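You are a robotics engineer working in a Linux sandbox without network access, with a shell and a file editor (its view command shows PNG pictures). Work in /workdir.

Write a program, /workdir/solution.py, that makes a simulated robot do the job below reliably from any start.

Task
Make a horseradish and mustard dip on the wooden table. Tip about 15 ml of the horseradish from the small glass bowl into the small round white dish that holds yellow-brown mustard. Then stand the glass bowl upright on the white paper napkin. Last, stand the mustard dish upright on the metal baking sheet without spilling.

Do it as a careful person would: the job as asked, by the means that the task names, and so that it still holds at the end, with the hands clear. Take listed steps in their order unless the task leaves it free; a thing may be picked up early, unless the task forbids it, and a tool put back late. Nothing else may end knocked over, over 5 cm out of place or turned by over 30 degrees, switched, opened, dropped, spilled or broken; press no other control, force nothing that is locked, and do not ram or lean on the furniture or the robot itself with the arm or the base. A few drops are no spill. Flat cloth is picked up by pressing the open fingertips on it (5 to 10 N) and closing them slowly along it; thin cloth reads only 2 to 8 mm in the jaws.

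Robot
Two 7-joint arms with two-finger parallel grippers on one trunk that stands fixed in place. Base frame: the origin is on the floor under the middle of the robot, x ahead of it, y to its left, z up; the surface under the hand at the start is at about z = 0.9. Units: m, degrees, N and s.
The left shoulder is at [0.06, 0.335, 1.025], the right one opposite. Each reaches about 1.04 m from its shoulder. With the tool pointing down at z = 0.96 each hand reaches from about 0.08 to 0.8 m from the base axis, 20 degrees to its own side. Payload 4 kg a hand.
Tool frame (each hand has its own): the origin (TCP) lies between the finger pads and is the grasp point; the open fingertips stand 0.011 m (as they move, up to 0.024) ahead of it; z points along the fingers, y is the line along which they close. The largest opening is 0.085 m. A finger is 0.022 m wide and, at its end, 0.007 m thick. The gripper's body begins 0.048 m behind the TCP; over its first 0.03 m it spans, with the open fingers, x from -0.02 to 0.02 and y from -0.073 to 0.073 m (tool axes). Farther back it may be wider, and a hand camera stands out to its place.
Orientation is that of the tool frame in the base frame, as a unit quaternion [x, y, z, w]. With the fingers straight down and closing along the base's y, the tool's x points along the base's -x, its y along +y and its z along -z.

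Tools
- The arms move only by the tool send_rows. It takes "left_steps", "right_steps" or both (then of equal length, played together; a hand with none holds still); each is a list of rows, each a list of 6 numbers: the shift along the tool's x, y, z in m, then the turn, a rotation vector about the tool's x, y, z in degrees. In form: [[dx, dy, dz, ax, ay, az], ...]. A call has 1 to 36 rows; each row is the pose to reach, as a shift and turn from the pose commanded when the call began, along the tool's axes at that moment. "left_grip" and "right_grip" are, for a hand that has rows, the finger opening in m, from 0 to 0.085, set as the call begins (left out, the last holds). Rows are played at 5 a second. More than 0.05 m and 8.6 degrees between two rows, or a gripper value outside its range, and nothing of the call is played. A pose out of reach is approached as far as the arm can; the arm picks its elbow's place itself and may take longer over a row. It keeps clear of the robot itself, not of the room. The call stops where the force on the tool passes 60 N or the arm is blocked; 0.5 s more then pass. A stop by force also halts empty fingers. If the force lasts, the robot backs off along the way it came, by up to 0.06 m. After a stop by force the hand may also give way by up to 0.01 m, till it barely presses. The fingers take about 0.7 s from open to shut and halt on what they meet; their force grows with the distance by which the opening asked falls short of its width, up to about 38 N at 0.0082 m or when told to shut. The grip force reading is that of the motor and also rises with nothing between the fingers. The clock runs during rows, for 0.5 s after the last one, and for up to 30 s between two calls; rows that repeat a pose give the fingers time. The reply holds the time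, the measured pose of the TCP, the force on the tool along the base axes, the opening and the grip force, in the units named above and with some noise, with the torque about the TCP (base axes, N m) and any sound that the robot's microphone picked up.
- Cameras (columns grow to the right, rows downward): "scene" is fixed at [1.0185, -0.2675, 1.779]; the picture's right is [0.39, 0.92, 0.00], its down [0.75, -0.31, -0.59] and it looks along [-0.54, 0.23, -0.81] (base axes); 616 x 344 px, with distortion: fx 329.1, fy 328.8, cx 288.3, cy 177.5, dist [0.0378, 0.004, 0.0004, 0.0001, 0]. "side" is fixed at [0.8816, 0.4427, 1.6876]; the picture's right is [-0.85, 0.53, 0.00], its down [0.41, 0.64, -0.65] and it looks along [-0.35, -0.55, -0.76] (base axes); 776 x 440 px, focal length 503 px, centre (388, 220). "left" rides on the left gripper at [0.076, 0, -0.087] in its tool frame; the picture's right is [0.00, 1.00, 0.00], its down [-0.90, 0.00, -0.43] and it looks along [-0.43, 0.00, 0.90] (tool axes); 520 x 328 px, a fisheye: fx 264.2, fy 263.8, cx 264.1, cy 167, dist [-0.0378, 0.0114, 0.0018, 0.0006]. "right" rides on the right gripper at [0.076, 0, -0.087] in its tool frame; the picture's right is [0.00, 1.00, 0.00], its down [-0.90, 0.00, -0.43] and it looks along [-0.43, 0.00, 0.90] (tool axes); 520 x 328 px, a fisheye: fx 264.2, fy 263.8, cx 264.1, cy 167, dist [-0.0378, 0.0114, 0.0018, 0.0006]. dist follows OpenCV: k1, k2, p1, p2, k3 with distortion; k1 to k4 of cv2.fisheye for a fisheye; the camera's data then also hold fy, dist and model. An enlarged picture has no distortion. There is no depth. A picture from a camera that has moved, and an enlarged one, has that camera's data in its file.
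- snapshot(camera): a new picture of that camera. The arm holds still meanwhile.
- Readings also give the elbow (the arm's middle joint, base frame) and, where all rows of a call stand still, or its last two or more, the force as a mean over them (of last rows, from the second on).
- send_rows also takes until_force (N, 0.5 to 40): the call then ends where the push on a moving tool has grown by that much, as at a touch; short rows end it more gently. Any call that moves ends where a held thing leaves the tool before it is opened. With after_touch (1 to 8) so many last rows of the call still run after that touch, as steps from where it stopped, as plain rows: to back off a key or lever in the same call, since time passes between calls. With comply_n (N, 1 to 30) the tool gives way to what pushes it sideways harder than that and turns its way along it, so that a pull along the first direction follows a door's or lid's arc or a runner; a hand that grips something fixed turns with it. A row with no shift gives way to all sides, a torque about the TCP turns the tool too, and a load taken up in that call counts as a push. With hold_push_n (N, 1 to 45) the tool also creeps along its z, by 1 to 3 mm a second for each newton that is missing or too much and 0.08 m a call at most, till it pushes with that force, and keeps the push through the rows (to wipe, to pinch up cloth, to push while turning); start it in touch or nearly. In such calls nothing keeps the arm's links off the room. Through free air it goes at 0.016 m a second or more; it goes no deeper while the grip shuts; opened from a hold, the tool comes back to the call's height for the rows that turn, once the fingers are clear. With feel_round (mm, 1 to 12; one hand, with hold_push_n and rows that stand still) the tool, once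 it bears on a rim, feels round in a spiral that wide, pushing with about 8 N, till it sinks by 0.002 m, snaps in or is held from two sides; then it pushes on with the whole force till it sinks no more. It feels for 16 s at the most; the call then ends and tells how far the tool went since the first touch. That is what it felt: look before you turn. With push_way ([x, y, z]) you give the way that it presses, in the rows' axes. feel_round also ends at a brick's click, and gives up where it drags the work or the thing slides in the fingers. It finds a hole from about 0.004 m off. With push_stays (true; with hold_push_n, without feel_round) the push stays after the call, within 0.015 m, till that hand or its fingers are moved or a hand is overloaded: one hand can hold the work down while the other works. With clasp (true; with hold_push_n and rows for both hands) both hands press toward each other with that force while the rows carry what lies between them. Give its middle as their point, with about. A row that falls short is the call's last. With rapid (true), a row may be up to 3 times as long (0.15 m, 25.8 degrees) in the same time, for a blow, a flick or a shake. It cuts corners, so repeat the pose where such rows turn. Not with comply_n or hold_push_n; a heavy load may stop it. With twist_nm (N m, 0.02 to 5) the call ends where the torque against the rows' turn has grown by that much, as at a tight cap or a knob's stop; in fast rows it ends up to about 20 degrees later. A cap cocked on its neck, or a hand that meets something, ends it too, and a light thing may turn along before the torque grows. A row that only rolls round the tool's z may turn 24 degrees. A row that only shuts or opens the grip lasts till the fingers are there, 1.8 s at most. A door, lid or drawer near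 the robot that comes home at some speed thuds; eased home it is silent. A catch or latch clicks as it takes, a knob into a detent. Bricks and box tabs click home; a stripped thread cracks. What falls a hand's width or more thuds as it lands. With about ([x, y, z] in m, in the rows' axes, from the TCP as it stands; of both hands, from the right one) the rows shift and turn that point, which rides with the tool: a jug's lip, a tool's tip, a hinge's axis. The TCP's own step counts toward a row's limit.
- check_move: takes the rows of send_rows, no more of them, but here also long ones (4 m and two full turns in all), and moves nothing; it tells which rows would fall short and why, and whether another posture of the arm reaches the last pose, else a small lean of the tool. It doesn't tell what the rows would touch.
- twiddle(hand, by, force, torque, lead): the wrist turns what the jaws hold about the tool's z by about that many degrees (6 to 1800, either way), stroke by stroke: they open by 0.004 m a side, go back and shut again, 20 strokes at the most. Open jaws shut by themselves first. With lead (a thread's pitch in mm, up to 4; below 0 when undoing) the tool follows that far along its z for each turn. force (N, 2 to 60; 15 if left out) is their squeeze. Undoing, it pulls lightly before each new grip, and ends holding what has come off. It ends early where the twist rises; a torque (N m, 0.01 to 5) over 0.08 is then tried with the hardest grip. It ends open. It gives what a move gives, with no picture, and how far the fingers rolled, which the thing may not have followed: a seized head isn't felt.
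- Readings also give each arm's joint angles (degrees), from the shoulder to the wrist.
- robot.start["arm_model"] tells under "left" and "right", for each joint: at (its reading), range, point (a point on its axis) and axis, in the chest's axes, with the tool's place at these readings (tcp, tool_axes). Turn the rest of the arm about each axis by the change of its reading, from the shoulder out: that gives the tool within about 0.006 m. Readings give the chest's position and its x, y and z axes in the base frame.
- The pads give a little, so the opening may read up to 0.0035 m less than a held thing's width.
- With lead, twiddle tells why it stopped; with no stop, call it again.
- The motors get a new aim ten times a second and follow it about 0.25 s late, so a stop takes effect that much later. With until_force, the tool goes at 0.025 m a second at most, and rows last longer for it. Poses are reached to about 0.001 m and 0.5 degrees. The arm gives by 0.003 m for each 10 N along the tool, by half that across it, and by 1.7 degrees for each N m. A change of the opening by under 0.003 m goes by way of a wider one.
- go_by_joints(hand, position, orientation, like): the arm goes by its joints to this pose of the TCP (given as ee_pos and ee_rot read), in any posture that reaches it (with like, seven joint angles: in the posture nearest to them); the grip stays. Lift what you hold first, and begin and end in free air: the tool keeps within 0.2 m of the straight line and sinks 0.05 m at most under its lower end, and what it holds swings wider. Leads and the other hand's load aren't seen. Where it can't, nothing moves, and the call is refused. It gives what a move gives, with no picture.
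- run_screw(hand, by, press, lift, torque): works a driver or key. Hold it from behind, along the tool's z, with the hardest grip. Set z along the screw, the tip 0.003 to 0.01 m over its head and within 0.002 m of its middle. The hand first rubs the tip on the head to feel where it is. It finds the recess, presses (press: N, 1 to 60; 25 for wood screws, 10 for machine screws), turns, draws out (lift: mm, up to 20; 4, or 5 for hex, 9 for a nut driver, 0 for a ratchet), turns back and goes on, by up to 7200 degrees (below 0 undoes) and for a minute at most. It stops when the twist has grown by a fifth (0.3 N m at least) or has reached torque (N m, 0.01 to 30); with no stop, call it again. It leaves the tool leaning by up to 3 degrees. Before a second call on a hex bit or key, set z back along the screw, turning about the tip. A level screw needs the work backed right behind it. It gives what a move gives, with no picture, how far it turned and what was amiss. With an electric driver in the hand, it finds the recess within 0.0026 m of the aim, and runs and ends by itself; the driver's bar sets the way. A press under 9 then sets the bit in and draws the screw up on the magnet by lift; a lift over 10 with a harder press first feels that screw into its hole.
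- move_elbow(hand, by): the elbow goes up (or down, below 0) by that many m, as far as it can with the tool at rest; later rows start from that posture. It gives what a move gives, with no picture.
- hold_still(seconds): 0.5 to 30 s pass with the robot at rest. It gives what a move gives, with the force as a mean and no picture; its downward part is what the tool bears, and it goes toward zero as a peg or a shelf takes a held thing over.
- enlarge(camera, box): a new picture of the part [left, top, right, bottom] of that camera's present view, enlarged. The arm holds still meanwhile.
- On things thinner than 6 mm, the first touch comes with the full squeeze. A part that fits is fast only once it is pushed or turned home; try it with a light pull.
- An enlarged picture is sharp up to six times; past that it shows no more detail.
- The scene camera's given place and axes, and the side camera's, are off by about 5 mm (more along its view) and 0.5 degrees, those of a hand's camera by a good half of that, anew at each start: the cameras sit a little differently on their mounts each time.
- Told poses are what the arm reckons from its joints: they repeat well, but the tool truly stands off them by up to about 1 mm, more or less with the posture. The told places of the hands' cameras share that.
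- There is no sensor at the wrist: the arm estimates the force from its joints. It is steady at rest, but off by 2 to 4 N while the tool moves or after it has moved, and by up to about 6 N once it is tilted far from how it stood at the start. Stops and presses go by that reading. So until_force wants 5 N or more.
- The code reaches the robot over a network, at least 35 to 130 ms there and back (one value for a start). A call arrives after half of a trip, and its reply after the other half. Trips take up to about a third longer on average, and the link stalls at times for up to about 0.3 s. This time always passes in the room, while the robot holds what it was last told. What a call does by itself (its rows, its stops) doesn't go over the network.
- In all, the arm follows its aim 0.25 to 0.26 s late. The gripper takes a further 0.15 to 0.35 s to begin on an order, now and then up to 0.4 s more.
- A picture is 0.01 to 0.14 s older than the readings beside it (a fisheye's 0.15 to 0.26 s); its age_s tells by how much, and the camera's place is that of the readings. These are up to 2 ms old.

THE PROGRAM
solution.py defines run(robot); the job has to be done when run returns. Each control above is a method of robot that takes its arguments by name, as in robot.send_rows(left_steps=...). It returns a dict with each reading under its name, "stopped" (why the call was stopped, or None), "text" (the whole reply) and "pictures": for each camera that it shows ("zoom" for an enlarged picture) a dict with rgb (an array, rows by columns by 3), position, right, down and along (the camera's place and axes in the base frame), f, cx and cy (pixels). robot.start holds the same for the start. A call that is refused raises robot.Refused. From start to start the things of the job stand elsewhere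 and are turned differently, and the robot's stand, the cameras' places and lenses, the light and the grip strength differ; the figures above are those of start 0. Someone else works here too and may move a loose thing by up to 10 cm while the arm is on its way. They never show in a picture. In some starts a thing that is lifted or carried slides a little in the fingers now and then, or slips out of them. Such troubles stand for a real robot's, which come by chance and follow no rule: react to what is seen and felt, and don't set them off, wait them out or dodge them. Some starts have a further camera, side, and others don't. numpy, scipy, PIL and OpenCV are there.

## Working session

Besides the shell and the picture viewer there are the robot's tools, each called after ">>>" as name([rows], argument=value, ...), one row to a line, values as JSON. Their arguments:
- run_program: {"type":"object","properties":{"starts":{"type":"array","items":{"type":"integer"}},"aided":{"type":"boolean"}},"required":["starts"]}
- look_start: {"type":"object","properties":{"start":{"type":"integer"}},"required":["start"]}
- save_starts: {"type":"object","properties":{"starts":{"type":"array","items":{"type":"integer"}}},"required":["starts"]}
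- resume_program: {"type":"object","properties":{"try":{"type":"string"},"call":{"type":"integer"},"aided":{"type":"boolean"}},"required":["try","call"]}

Start 0 reads:
time_s: 0.0
left_ee_pos: [0.4369, 0.1444, 1.1419]
left_ee_rot: [-0.001, 1.0, 0.001, 0.0]
left_ft_force: [0.0, 0.0, 0.0]
left_torque: [0.0, 0.0, 0.0]
left_width: 0.0851
left_grasp_force: 0.1
left_joint angles: [3.0, 17.6, -34.2, 70.9, 9.9, 94.3, 144.8]
left_elbow: [0.184, 0.3302, 1.4268]
right_ee_pos: [0.408, -0.2127, 1.1419]
right_ee_rot: [0.0, 1.0, 0.001, 0.001]
right_ft_force: [0.0, 0.0, 0.0]
right_torque: [0.0, 0.0, 0.0]
right_width: 0.0851
right_grasp_force: 0.1
right_joint angles: [-30.2, 16.0, -65.9, 79.7, 14.6, 93.4, 146.1]
right_elbow: [0.1511, -0.394, 1.431]
chest position: [-0.0001, 0.0001, 1.0249]
chest axes: [[1.0, 0.0, 0.0], [0.0, 1.0, 0.0], [0.0, 0.0, 1.0]]
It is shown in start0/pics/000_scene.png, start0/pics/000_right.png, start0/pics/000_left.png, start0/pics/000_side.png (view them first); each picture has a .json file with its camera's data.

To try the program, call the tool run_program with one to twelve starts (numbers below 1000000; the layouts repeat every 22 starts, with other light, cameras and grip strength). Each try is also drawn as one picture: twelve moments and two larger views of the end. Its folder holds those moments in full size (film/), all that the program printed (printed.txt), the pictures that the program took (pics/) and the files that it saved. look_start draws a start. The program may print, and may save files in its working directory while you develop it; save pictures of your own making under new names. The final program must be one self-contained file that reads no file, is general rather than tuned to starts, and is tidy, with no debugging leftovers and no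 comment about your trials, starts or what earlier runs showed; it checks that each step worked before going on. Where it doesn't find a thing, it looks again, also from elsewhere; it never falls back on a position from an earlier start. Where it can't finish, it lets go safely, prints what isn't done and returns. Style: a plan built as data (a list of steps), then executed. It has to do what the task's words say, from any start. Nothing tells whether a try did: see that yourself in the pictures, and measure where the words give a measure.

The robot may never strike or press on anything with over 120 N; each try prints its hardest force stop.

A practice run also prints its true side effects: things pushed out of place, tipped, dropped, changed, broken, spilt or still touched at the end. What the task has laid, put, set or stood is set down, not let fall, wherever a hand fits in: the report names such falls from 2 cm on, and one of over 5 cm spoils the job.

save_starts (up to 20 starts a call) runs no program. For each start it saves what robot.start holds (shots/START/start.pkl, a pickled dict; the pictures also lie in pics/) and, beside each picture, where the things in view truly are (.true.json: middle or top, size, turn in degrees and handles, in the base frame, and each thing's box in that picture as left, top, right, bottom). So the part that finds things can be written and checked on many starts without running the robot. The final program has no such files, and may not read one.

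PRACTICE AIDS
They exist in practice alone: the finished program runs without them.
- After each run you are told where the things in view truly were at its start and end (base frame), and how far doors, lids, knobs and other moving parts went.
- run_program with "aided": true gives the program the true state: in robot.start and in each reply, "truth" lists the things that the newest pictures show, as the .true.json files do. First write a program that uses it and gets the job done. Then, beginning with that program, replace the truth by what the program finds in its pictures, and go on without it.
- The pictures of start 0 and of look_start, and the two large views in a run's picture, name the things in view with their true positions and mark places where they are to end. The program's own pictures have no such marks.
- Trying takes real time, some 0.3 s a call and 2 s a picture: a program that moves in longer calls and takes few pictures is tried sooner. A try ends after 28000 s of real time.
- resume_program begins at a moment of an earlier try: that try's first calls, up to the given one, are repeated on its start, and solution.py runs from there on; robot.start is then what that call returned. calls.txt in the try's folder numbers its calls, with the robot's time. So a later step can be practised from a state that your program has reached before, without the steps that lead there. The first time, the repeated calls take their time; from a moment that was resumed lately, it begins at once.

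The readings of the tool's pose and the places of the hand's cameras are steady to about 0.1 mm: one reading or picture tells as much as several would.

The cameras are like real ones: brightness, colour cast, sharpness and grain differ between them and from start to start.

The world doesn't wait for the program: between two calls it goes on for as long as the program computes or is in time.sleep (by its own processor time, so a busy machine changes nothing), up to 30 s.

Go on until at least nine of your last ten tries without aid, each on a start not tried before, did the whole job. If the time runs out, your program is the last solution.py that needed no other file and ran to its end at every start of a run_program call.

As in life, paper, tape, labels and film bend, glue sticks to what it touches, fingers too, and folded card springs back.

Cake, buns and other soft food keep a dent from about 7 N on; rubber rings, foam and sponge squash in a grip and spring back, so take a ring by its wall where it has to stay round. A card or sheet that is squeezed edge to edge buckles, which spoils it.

```bash
cd /workdir; ls -laR . | head -60; cat start0/pics/*.json; nproc; free -g; python3 -V; pip list 2>/dev/null
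```

```text
.:
total 16
drwxr-xr-x  4 agent agent 4096 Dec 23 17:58 .
drwxr-xr-x 22 root  root  4096 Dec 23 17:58 ..
drwxr-xr-x  2 agent agent 4096 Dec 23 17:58 pics
drwxr-xr-x  3 agent agent 4096 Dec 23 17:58 start0

./pics:
total 8
drwxr-xr-x 2 agent agent 4096 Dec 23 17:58 .
drwxr-xr-x 4 agent agent 4096 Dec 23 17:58 ..

./start0:
total 12
drwxr-xr-x 3 agent agent 4096 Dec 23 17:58 .
drwxr-xr-x 4 agent agent 4096 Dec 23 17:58 ..
drwxr-xr-x 2 agent agent 4096 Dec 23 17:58 pics

./start0/pics:
total 1260
drwxr-xr-x 2 agent agent   4096 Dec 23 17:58 .
drwxr-xr-x 3 agent agent   4096 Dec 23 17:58 ..
-rw-r--r-- 1 agent agent    270 Jan  1  1970 000_left.json
-rw-r--r-- 1 agent agent 241585 Jan  1  1970 000_left.png
-rw-r--r-- 1 agent agent    272 Jan  1  1970 000_right.json
-rw-r--r-- 1 agent agent 222434 Jan  1  1970 000_right.png
-rw-r--r-- 1 agent agent    272 Jan  1  1970 000_scene.json
-rw-r--r-- 1 agent agent 291182 Jan  1  1970 000_scene.png
-rw-r--r-- 1 agent agent    196 Jan  1  1970 000_side.json
-rw-r--r-- 1 agent agent 503450 Jan  1  1970 000_side.png
{"position": [0.3601, 0.1445, 1.2291], "right": [0.0002, 1.0, 0.0024], "down": [0.9025, -0.0012, 0.4307], "along": [0.4307, 0.002, -0.9025], "f": 264.2, "cx": 264.1, "cy": 167.0, "fy": 263.8, "dist": [-0.0378, 0.0114, 0.0018, 0.0006], "model": "fisheye", "age_s": 0.249}{"position": [0.3316, -0.2125, 1.2282], "right": [0.0007, 1.0, 0.0028], "down": [0.9022, -0.0019, 0.4314], "along": [0.4314, 0.0023, -0.9022], "f": 264.2, "cx": 264.1, "cy": 167.0, "fy": 263.8, "dist": [-0.0378, 0.0114, 0.0018, 0.0006], "model": "fisheye", "age_s": 0.213}{"position": [1.0185, -0.2675, 1.779], "right": [0.389, 0.9213, 0.0], "down": [0.7451, -0.3146, -0.5881], "along": [-0.5418, 0.2288, -0.8088], "f": 329.1, "cx": 288.3, "cy": 177.5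, "fy": 328.8, "dist": [0.0378, 0.004, 0.0004, 0.0001, 0], "model": "radial", "age_s": 0.101}{"position": [0.8816, 0.4427, 1.6876], "right": [-0.8457, 0.5337, 0.0], "down": [0.405, 0.6417, -0.6513], "along": [-0.3476, -0.5508, -0.7588], "f": 503.3, "cx": 388.0, "cy": 220.0, "age_s": 0.09}2
               total        used        free      shared  buff/cache   available
Mem:               3           0           3           0           0           3
Swap:              0           0           0
Python 3.13.15
```

View /workdir/start0/pics/000_scene.png

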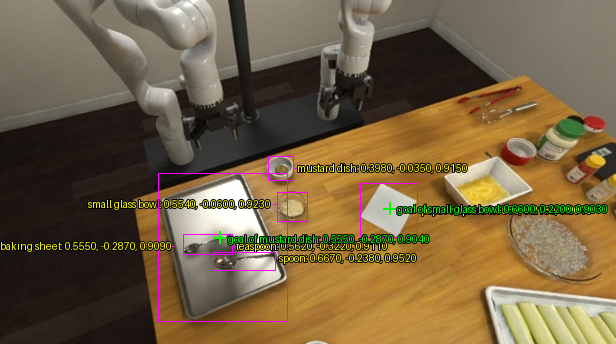

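View /workdir/start0/pics/000_side.png

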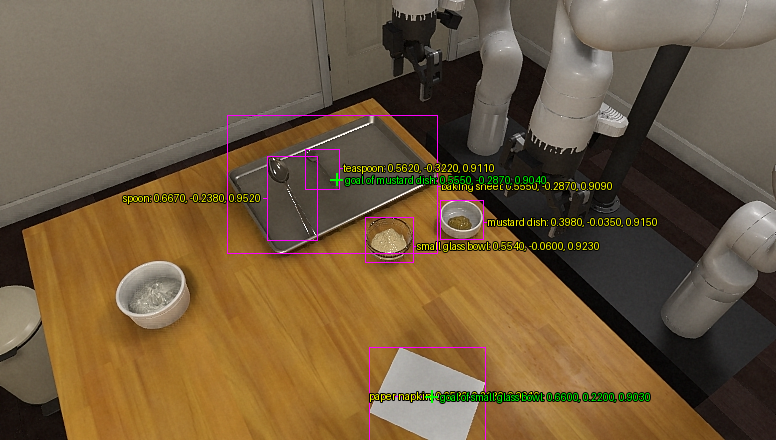

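View /workdir/start0/pics/000_left.png

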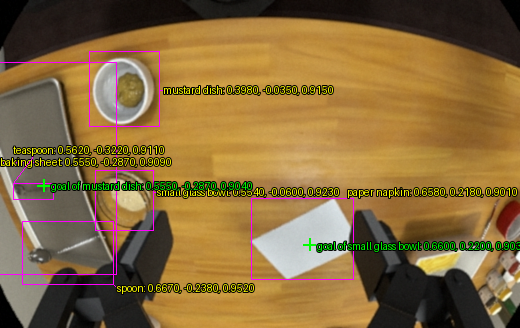

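View /workdir/start0/pics/000_right.png

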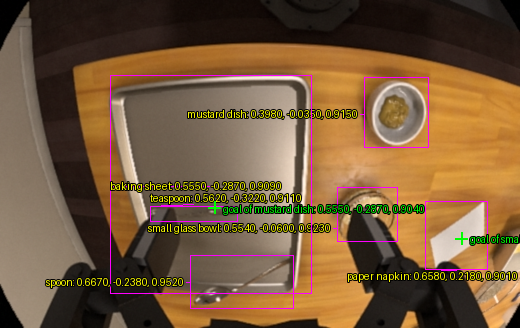

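>>> save_starts(starts=[0,1,2,3,4,5,6,7,8,9,10,11,12,13,14,15,16,17,18,19])

```text
shots/0: start.pkl, pics/000_scene.true.json, pics/000_right.true.json, pics/000_left.true.json, pics/000_side.true.json
shots/1: start.pkl, pics/000_scene.true.json, pics/000_right.true.json, pics/000_left.true.json, pics/000_side.true.json
shots/2: start.pkl, pics/000_scene.true.json, pics/000_right.true.json, pics/000_left.true.json, pics/000_side.true.json
shots/3: start.pkl, pics/000_scene.true.json, pics/000_right.true.json, pics/000_left.true.json, pics/000_side.true.json
shots/4: start.pkl, pics/000_scene.true.json, pics/000_right.true.json, pics/000_left.true.json, pics/000_side.true.json
shots/5: start.pkl, pics/000_scene.true.json, pics/000_right.true.json, pics/000_left.true.json, pics/000_side.true.json
shots/6: start.pkl, pics/000_scene.true.json, pics/000_right.true.json, pics/000_left.true.json, pics/000_side.true.json
shots/7: start.pkl, pics/000_scene.true.json, pics/000_right.true.json, pics/000_left.true.json, pics/000_side.true.json
shots/8: start.pkl, pics/000_scene.true.json, pics/000_right.true.json, pics/000_left.true.json, pics/000_side.true.json
shots/9: start.pkl, pics/000_scene.true.json, pics/000_right.true.json, pics/000_left.true.json, pics/000_side.true.json
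shots/10: start.pkl, pics/000_scene.true.json, pics/000_right.true.json, pics/000_left.true.json, pics/000_side.true.json
shots/11: start.pkl, pics/000_scene.true.json, pics/000_right.true.json, pics/000_left.true.json, pics/000_side.true.json
shots/12: start.pkl, pics/000_scene.true.json, pics/000_right.true.json, pics/000_left.true.json, pics/000_side.true.json
shots/13: start.pkl, pics/000_scene.true.json, pics/000_right.true.json, pics/000_left.true.json, pics/000_side.true.json
shots/14: start.pkl, pics/000_scene.true.json, pics/000_right.true.json, pics/000_left.true.json, pics/000_side.true.json
shots/15: start.pkl, pics/000_scene.true.json, pics/000_right.true.json, pics/000_left.true.json, pics/000_side.true.json
shots/16: start.pkl, pics/000_scene.true.json, pics/000_right.true.json, pics/000_left.true.json, pics/000_side.true.json
shots/17: start.pkl, pics/000_scene.true.json, pics/000_right.true.json, pics/000_left.true.json, pics/000_side.true.json
shots/18: start.pkl, pics/000_scene.true.json, pics/000_right.true.json, pics/000_left.true.json, pics/000_side.true.json
shots/19: start.pkl, pics/000_scene.true.json, pics/000_right.true.json, pics/000_left.true.json, pics/000_side.true.json
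```

>>> save_starts(starts=[20,21,22,23,24,25,26,27,28,29,30,31,32,33,34,35,36,37,38,39])

```text
shots/20: start.pkl, pics/000_scene.true.json, pics/000_right.true.json, pics/000_left.true.json, pics/000_side.true.json
shots/21: start.pkl, pics/000_scene.true.json, pics/000_right.true.json, pics/000_left.true.json, pics/000_side.true.json
shots/22: start.pkl, pics/000_scene.true.json, pics/000_right.true.json, pics/000_left.true.json, pics/000_side.true.json
shots/23: start.pkl, pics/000_scene.true.json, pics/000_right.true.json, pics/000_left.true.json, pics/000_side.true.json
shots/24: start.pkl, pics/000_scene.true.json, pics/000_right.true.json, pics/000_left.true.json, pics/000_side.true.json
shots/25: start.pkl, pics/000_scene.true.json, pics/000_right.true.json, pics/000_left.true.json, pics/000_side.true.json
shots/26: start.pkl, pics/000_scene.true.json, pics/000_right.true.json, pics/000_left.true.json, pics/000_side.true.json
shots/27: start.pkl, pics/000_scene.true.json, pics/000_right.true.json, pics/000_left.true.json, pics/000_side.true.json
shots/28: start.pkl, pics/000_scene.true.json, pics/000_right.true.json, pics/000_left.true.json, pics/000_side.true.json
shots/29: start.pkl, pics/000_scene.true.json, pics/000_right.true.json, pics/000_left.true.json, pics/000_side.true.json
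shots/30: start.pkl, pics/000_scene.true.json, pics/000_right.true.json, pics/000_left.true.json, pics/000_side.true.json
shots/31: start.pkl, pics/000_scene.true.json, pics/000_right.true.json, pics/000_left.true.json, pics/000_side.true.json
shots/32: start.pkl, pics/000_scene.true.json, pics/000_right.true.json, pics/000_left.true.json, pics/000_side.true.json
shots/33: start.pkl, pics/000_scene.true.json, pics/000_right.true.json, pics/000_left.true.json, pics/000_side.true.json
shots/34: start.pkl, pics/000_scene.true.json, pics/000_right.true.json, pics/000_left.true.json, pics/000_side.true.json
shots/35: start.pkl, pics/000_scene.true.json, pics/000_right.true.json, pics/000_left.true.json, pics/000_side.true.json
shots/36: start.pkl, pics/000_scene.true.json, pics/000_right.true.json, pics/000_left.true.json, pics/000_side.true.json
shots/37: start.pkl, pics/000_scene.true.json, pics/000_right.true.json, pics/000_left.true.json, pics/000_side.true.json
shots/38: start.pkl, pics/000_scene.true.json, pics/000_right.true.json, pics/000_left.true.json, pics/000_side.true.json
shots/39: start.pkl, pics/000_scene.true.json, pics/000_right.true.json, pics/000_left.true.json, pics/000_side.true.json
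```

```bash
cd /workdir; ls -R shots/0; cat shots/0/pics/000_scene.true.json; echo; cat shots/0/pics/000_right.true.json; python3 -c "
import pickle,numpy as np
d=pickle.load(open('shots/0/start.pkl','rb'))
for k,v in d.items():
    if k=='pictures':
        for c,p in v.items(): print(c,{a:(b if a!='rgb' else b.shape) for a,b in p.items()})
    else: print(k,repr(v))
import cv2,scipy;print(cv2.__version__,scipy.__version__,np.__version__)
"; python3 -c "import matplotlib"; python3 -c "import torch"; python3 -c "import sklearn"; python3 -c "import skimage"; which gcc g++ cc
```

```text
shots/0:
pics
start.pkl

shots/0/pics:
000_left.json
000_left.png
000_left.true.json
000_right.json
000_right.png
000_right.true.json
000_scene.json
000_scene.png
000_scene.true.json
000_side.json
000_side.png
000_side.true.json
{"time_s": 0.0, "things": [{"name": "small glass bowl", "centre": [0.554, -0.06, 0.923], "size": [0.09, 0.09, 0.046], "yaw": 130.0, "tilt": 0, "foot_top_z": [0.9, 0.946], "box": [277, 192, 307, 221]}, {"name": "mustard dish", "centre": [0.398, -0.035, 0.915], "size": [0.084, 0.084, 0.031], "yaw": 109.0, "tilt": 0, "foot_top_z": [0.9, 0.931], "box": [268, 156, 293, 180]}, {"name": "paper napkin", "centre": [0.658, 0.218, 0.901], "corners": [[0.751, 0.19, 0.9], [0.67, 0.316, 0.9], [0.569, 0.25, 0.9], [0.65, 0.124, 0.9]], "top_z": 0.901, "own_corners": [[0.569, 0.25, 0.9], [0.65, 0.124, 0.9], [0.65, 0.124, 0.901], [0.569, 0.25, 0.901]], "lies_open": 0.54, "box": [360, 183, 417, 237]}, {"name": "baking sheet", "top": [0.555, -0.287, 0.904], "size": [0.355, 0.235], "yaw": 1.0}, {"name": "baking sheet", "centre": [0.555, -0.287, 0.909], "size": [0.39, 0.27, 0.018], "yaw": 1.0, "tilt": 0, "foot_top_z": [0.9, 0.918], "box": [158, 173, 287, 321]}, {"name": "teaspoon", "centre":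 [0.562, -0.322, 0.911], "size": [0.14, 0.029, 0.014], "yaw": -89.0, "tilt": 0, "foot_top_z": [0.904, 0.918], "handles": [[0.562, -0.303, 0.911]], "box": [183, 234, 232, 254]}, {"name": "spoon", "centre": [0.667, -0.238, 0.952], "size": [0.189, 0.039, 0.018], "yaw": -88.0, "tilt": 27, "foot_top_z": [0.901, 1.004], "handles": [[0.666, -0.215, 0.94]], "box": [213, 252, 275, 270]}]}
{"time_s": 0.0, "things": [{"name": "small glass bowl", "centre": [0.554, -0.06, 0.923], "size": [0.09, 0.09, 0.046], "yaw": 130.0, "tilt": 0, "foot_top_z": [0.9, 0.946], "box": [337, 187, 397, 241]}, {"name": "mustard dish", "centre": [0.398, -0.035, 0.915], "size": [0.084, 0.084, 0.031], "yaw": 109.0, "tilt": 0, "foot_top_z": [0.9, 0.931], "box": [364, 77, 428, 147]}, {"name": "paper napkin", "centre": [0.658, 0.218, 0.901], "corners": [[0.751, 0.19, 0.9], [0.67, 0.316, 0.9], [0.569, 0.25, 0.9], [0.65, 0.124, 0.9]], "top_z": 0.901, "own_corners": [[0.569, 0.25, 0.9], [0.65, 0.124, 0.9], [0.65, 0.124, 0.901], [0.569, 0.25, 0.901]], "lies_open": 0.54, "box": [425, 201, 487, 269]}, {"name": "baking sheet", "top": [0.555, -0.287, 0.904], "size": [0.355, 0.235], "yaw": 1.0}, {"name": "baking sheet", "centre": [0.555, -0.287, 0.909], "size": [0.39, 0.27, 0.018], "yaw": 1.0, "tilt": 0, "foot_top_z": [0.9, 0.918], "box": [110, 75, 311, 293]}, {"name": "teaspoon", "centre": [0.562, -0.322, 0.911], "size": [0.14, 0.029, 0.014], "yaw": -89.0, "tilt": 0, "foot_top_z": [0.904, 0.918], "handles": [[0.562, -0.303, 0.911]], "box": [150, 206, 237, 221]}, {"name": "spoon", "centre": [0.667, -0.238, 0.952], "size": [0.189, 0.039, 0.018], "yaw": -88.0, "tilt": 27, "foot_top_z": [0.901, 1.004], "handles": [[0.666, -0.215, 0.94]], "box": [190, 255, 293, 308]}]}stopped None
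text 'time_s: 0.0\nleft_ee_pos: [0.4369, 0.1444, 1.1419]\nleft_ee_rot: [-0.001, 1.0, 0.001, 0.0]\nleft_ft_force: [0.0, 0.0, 0.0]\nleft_torque: [0.0, 0.0, 0.0]\nleft_width: 0.0851\nleft_grasp_force: 0.1\nleft_joint angles: [3.0, 17.6, -34.2, 70.9, 9.9, 94.3, 144.8]\nleft_elbow: [0.184, 0.3302, 1.4268]\nright_ee_pos: [0.408, -0.2127, 1.1419]\nright_ee_rot: [0.0, 1.0, 0.001, 0.001]\nright_ft_force: [0.0, 0.0, 0.0]\nright_torque: [0.0, 0.0, 0.0]\nright_width: 0.0851\nright_grasp_force: 0.1\nright_joint angles: [-30.2, 16.0, -65.9, 79.7, 14.6, 93.4, 146.1]\nright_elbow: [0.1511, -0.394, 1.431]\nchest position: [-0.0001, 0.0001, 1.0249]\nchest axes: [[1.0, 0.0, 0.0], [0.0, 1.0, 0.0], [0.0, 0.0, 1.0]]'
time_s 0.0
left_ee_pos [0.4369, 0.1444, 1.1419]
left_ee_rot [-0.001, 1.0, 0.001, 0.0]
left_ft_force [0.0, 0.0, 0.0]
left_torque [0.0, 0.0, 0.0]
left_width 0.0851
left_grasp_force 0.1
left_joint angles [3.0, 17.6, -34.2, 70.9, 9.9, 94.3, 144.8]
left_elbow [0.184, 0.3302, 1.4268]
right_ee_pos [0.408, -0.2127, 1.1419]
right_ee_rot [0.0, 1.0, 0.001, 0.001]
right_ft_force [0.0, 0.0, 0.0]
right_torque [0.0, 0.0, 0.0]
right_width 0.0851
right_grasp_force 0.1
right_joint angles [-30.2, 16.0, -65.9, 79.7, 14.6, 93.4, 146.1]
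right_elbow [0.1511, -0.394, 1.431]
chest position [-0.0001, 0.0001, 1.0249]
chest axes [[1.0, 0.0, 0.0], [0.0, 1.0, 0.0], [0.0, 0.0, 1.0]]
scene {'position': array([ 1.0185, -0.2675,  1.779 ]), 'right': array([0.389 , 0.9213, 0.    ]), 'down': array([ 0.7451, -0.3146, -0.5881]), 'along': array([-0.5418,  0.2288, -0.8088]), 'f': 329.1, 'cx': 288.3, 'cy': 177.5, 'fy': 328.8, 'dist': array([0.0378, 0.004 , 0.0004, 0.0001, 0.    ]), 'model': 'radial', 'age_s': 0.101, 'rgb': (344, 616, 3)}
right {'position': array([ 0.3316, -0.2125,  1.2282]), 'right': array([7.0e-04, 1.0e+00, 2.8e-03]), 'down': array([ 0.9022, -0.0019,  0.4314]), 'along': array([ 0.4314,  0.0023, -0.9022]), 'f': 264.2, 'cx': 264.1, 'cy': 167.0, 'fy': 263.8, 'dist': array([-0.0378,  0.0114,  0.0018,  0.0006]), 'model': 'fisheye', 'age_s': 0.213, 'rgb': (328, 520, 3)}
left {'position': array([0.3601, 0.1445, 1.2291]), 'right': array([2.0e-04, 1.0e+00, 2.4e-03]), 'down': array([ 0.9025, -0.0012,  0.4307]), 'along': array([ 0.4307,  0.002 , -0.9025]), 'f': 264.2, 'cx': 264.1, 'cy': 167.0, 'fy': 263.8, 'dist': array([-0.0378,  0.0114,  0.0018,  0.0006]), 'model': 'fisheye', 'age_s': 0.249, 'rgb': (328, 520, 3)}
side {'position': array([0.8816, 0.4427, 1.6876]), 'right': array([-0.8457,  0.5337,  0.    ]), 'down': array([ 0.405 ,  0.6417, -0.6513]), 'along': array([-0.3476, -0.5508, -0.7588]), 'f': 503.3, 'cx': 388.0, 'cy': 220.0, 'age_s': 0.09, 'rgb': (440, 776, 3)}
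arm_model {'left': {'at': [2.99, 17.65, -34.2, 70.9, 9.91, 94.31, 144.77], 'range': [[-175.0, 175.0], [-126.0, 126.0], [-175.0, 175.0], [2.0, 145.0], [-175.0, 175.0], [-117.0, 117.0], [-175.0, 175.0]], 'point': [[0.06, 0.33, -0.1284], [0.0603, 0.3354, 0.0], [0.1243, 0.3384, 0.2005], [0.1843, 0.33, 0.402], [0.3505, 0.2052, 0.4187], [0.4368, 0.1441, 0.4266], [0.4367, 0.1442, 0.2592]], 'axis': [[0.0, 0.0, -1.0], [0.0522, 0.9986, 0.0], [0.3028, -0.0158, 0.9529], [0.5781, 0.798, -0.1704], [0.8151, -0.5745, 0.0748], [0.5761, 0.8174, 0.0012], [0.0005, 0.0012, -1.0]], 'slides': [False, False, False, False, False, False, False], 'tcp': [0.4368, 0.1444, 0.1171], 'tool_axes': [[-1.0, -0.0009, -0.0005], [-0.0009, 1.0, 0.0012], [0.0005, 0.0012, -1.0]]}, 'right': {'at': [-30.23, 16.05, -65.87, 79.69, 14.58, 93.39, 146.14], 'range': [[-175.0, 175.0], [-126.0, 126.0], [-175.0, 175.0], [2.0, 145.0], [-175.0, 175.0], [-117.0, 117.0], [-175.0, 175.0]], 'point': [[0.06, -0.33, -0.1284], [0.0573, -0.3346, 0.0], [0.1043, -0.3694, 0.2022], [0.1511, -0.3936, 0.406], [0.3203, -0.2726, 0.4203], [0.4079, -0.2135, 0.4267], [0.408, -0.2131, 0.2593]], 'axis': [[0.0, 0.0, 1.0], [0.5034, 0.864, 0.0], [-0.2388, 0.1391, -0.961], [-0.5521, 0.7947, 0.2523], [-0.8287, -0.5564, -0.0609], [-0.5574, 0.8302, 0.001], [-0.001, -0.0019, 1.0]], 'slides': [False, False, False, False, False, False, False], 'tcp': [0.4081, -0.2128, 0.1172], 'tool_axes': [[-1.0, -0.0004, -0.001], [-0.0004, 1.0, 0.0019], [0.001, 0.0019, -1.0]]}}
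4.12.0 1.16.1 2.3.5Traceback (most recent call last):
  File "<string>", line 1, in <module>
    import matplotlib
ModuleNotFoundError: No module named 'matplotlib'
Traceback (most recent call last):
  File "<string>", line 1, in <module>
    import torch
ModuleNotFoundError: No module named 'torch'
Traceback (most recent call last):
  File "<string>", line 1, in <module>
    import sklearn
ModuleNotFoundError: No module named 'sklearn'
Traceback (most recent call last):
  File "<string>", line 1, in <module>
    import skimage
ModuleNotFoundError: No module named 'skimage'
which: no gcc in (/usr/local/sbin:/usr/local/bin:/usr/sbin:/usr/bin:/sbin:/bin)
which: no g++ in (/usr/local/sbin:/usr/local/bin:/usr/sbin:/usr/bin:/sbin:/bin)
which: no cc in (/usr/local/sbin:/usr/local/bin:/usr/sbin:/usr/bin:/sbin:/bin)
```

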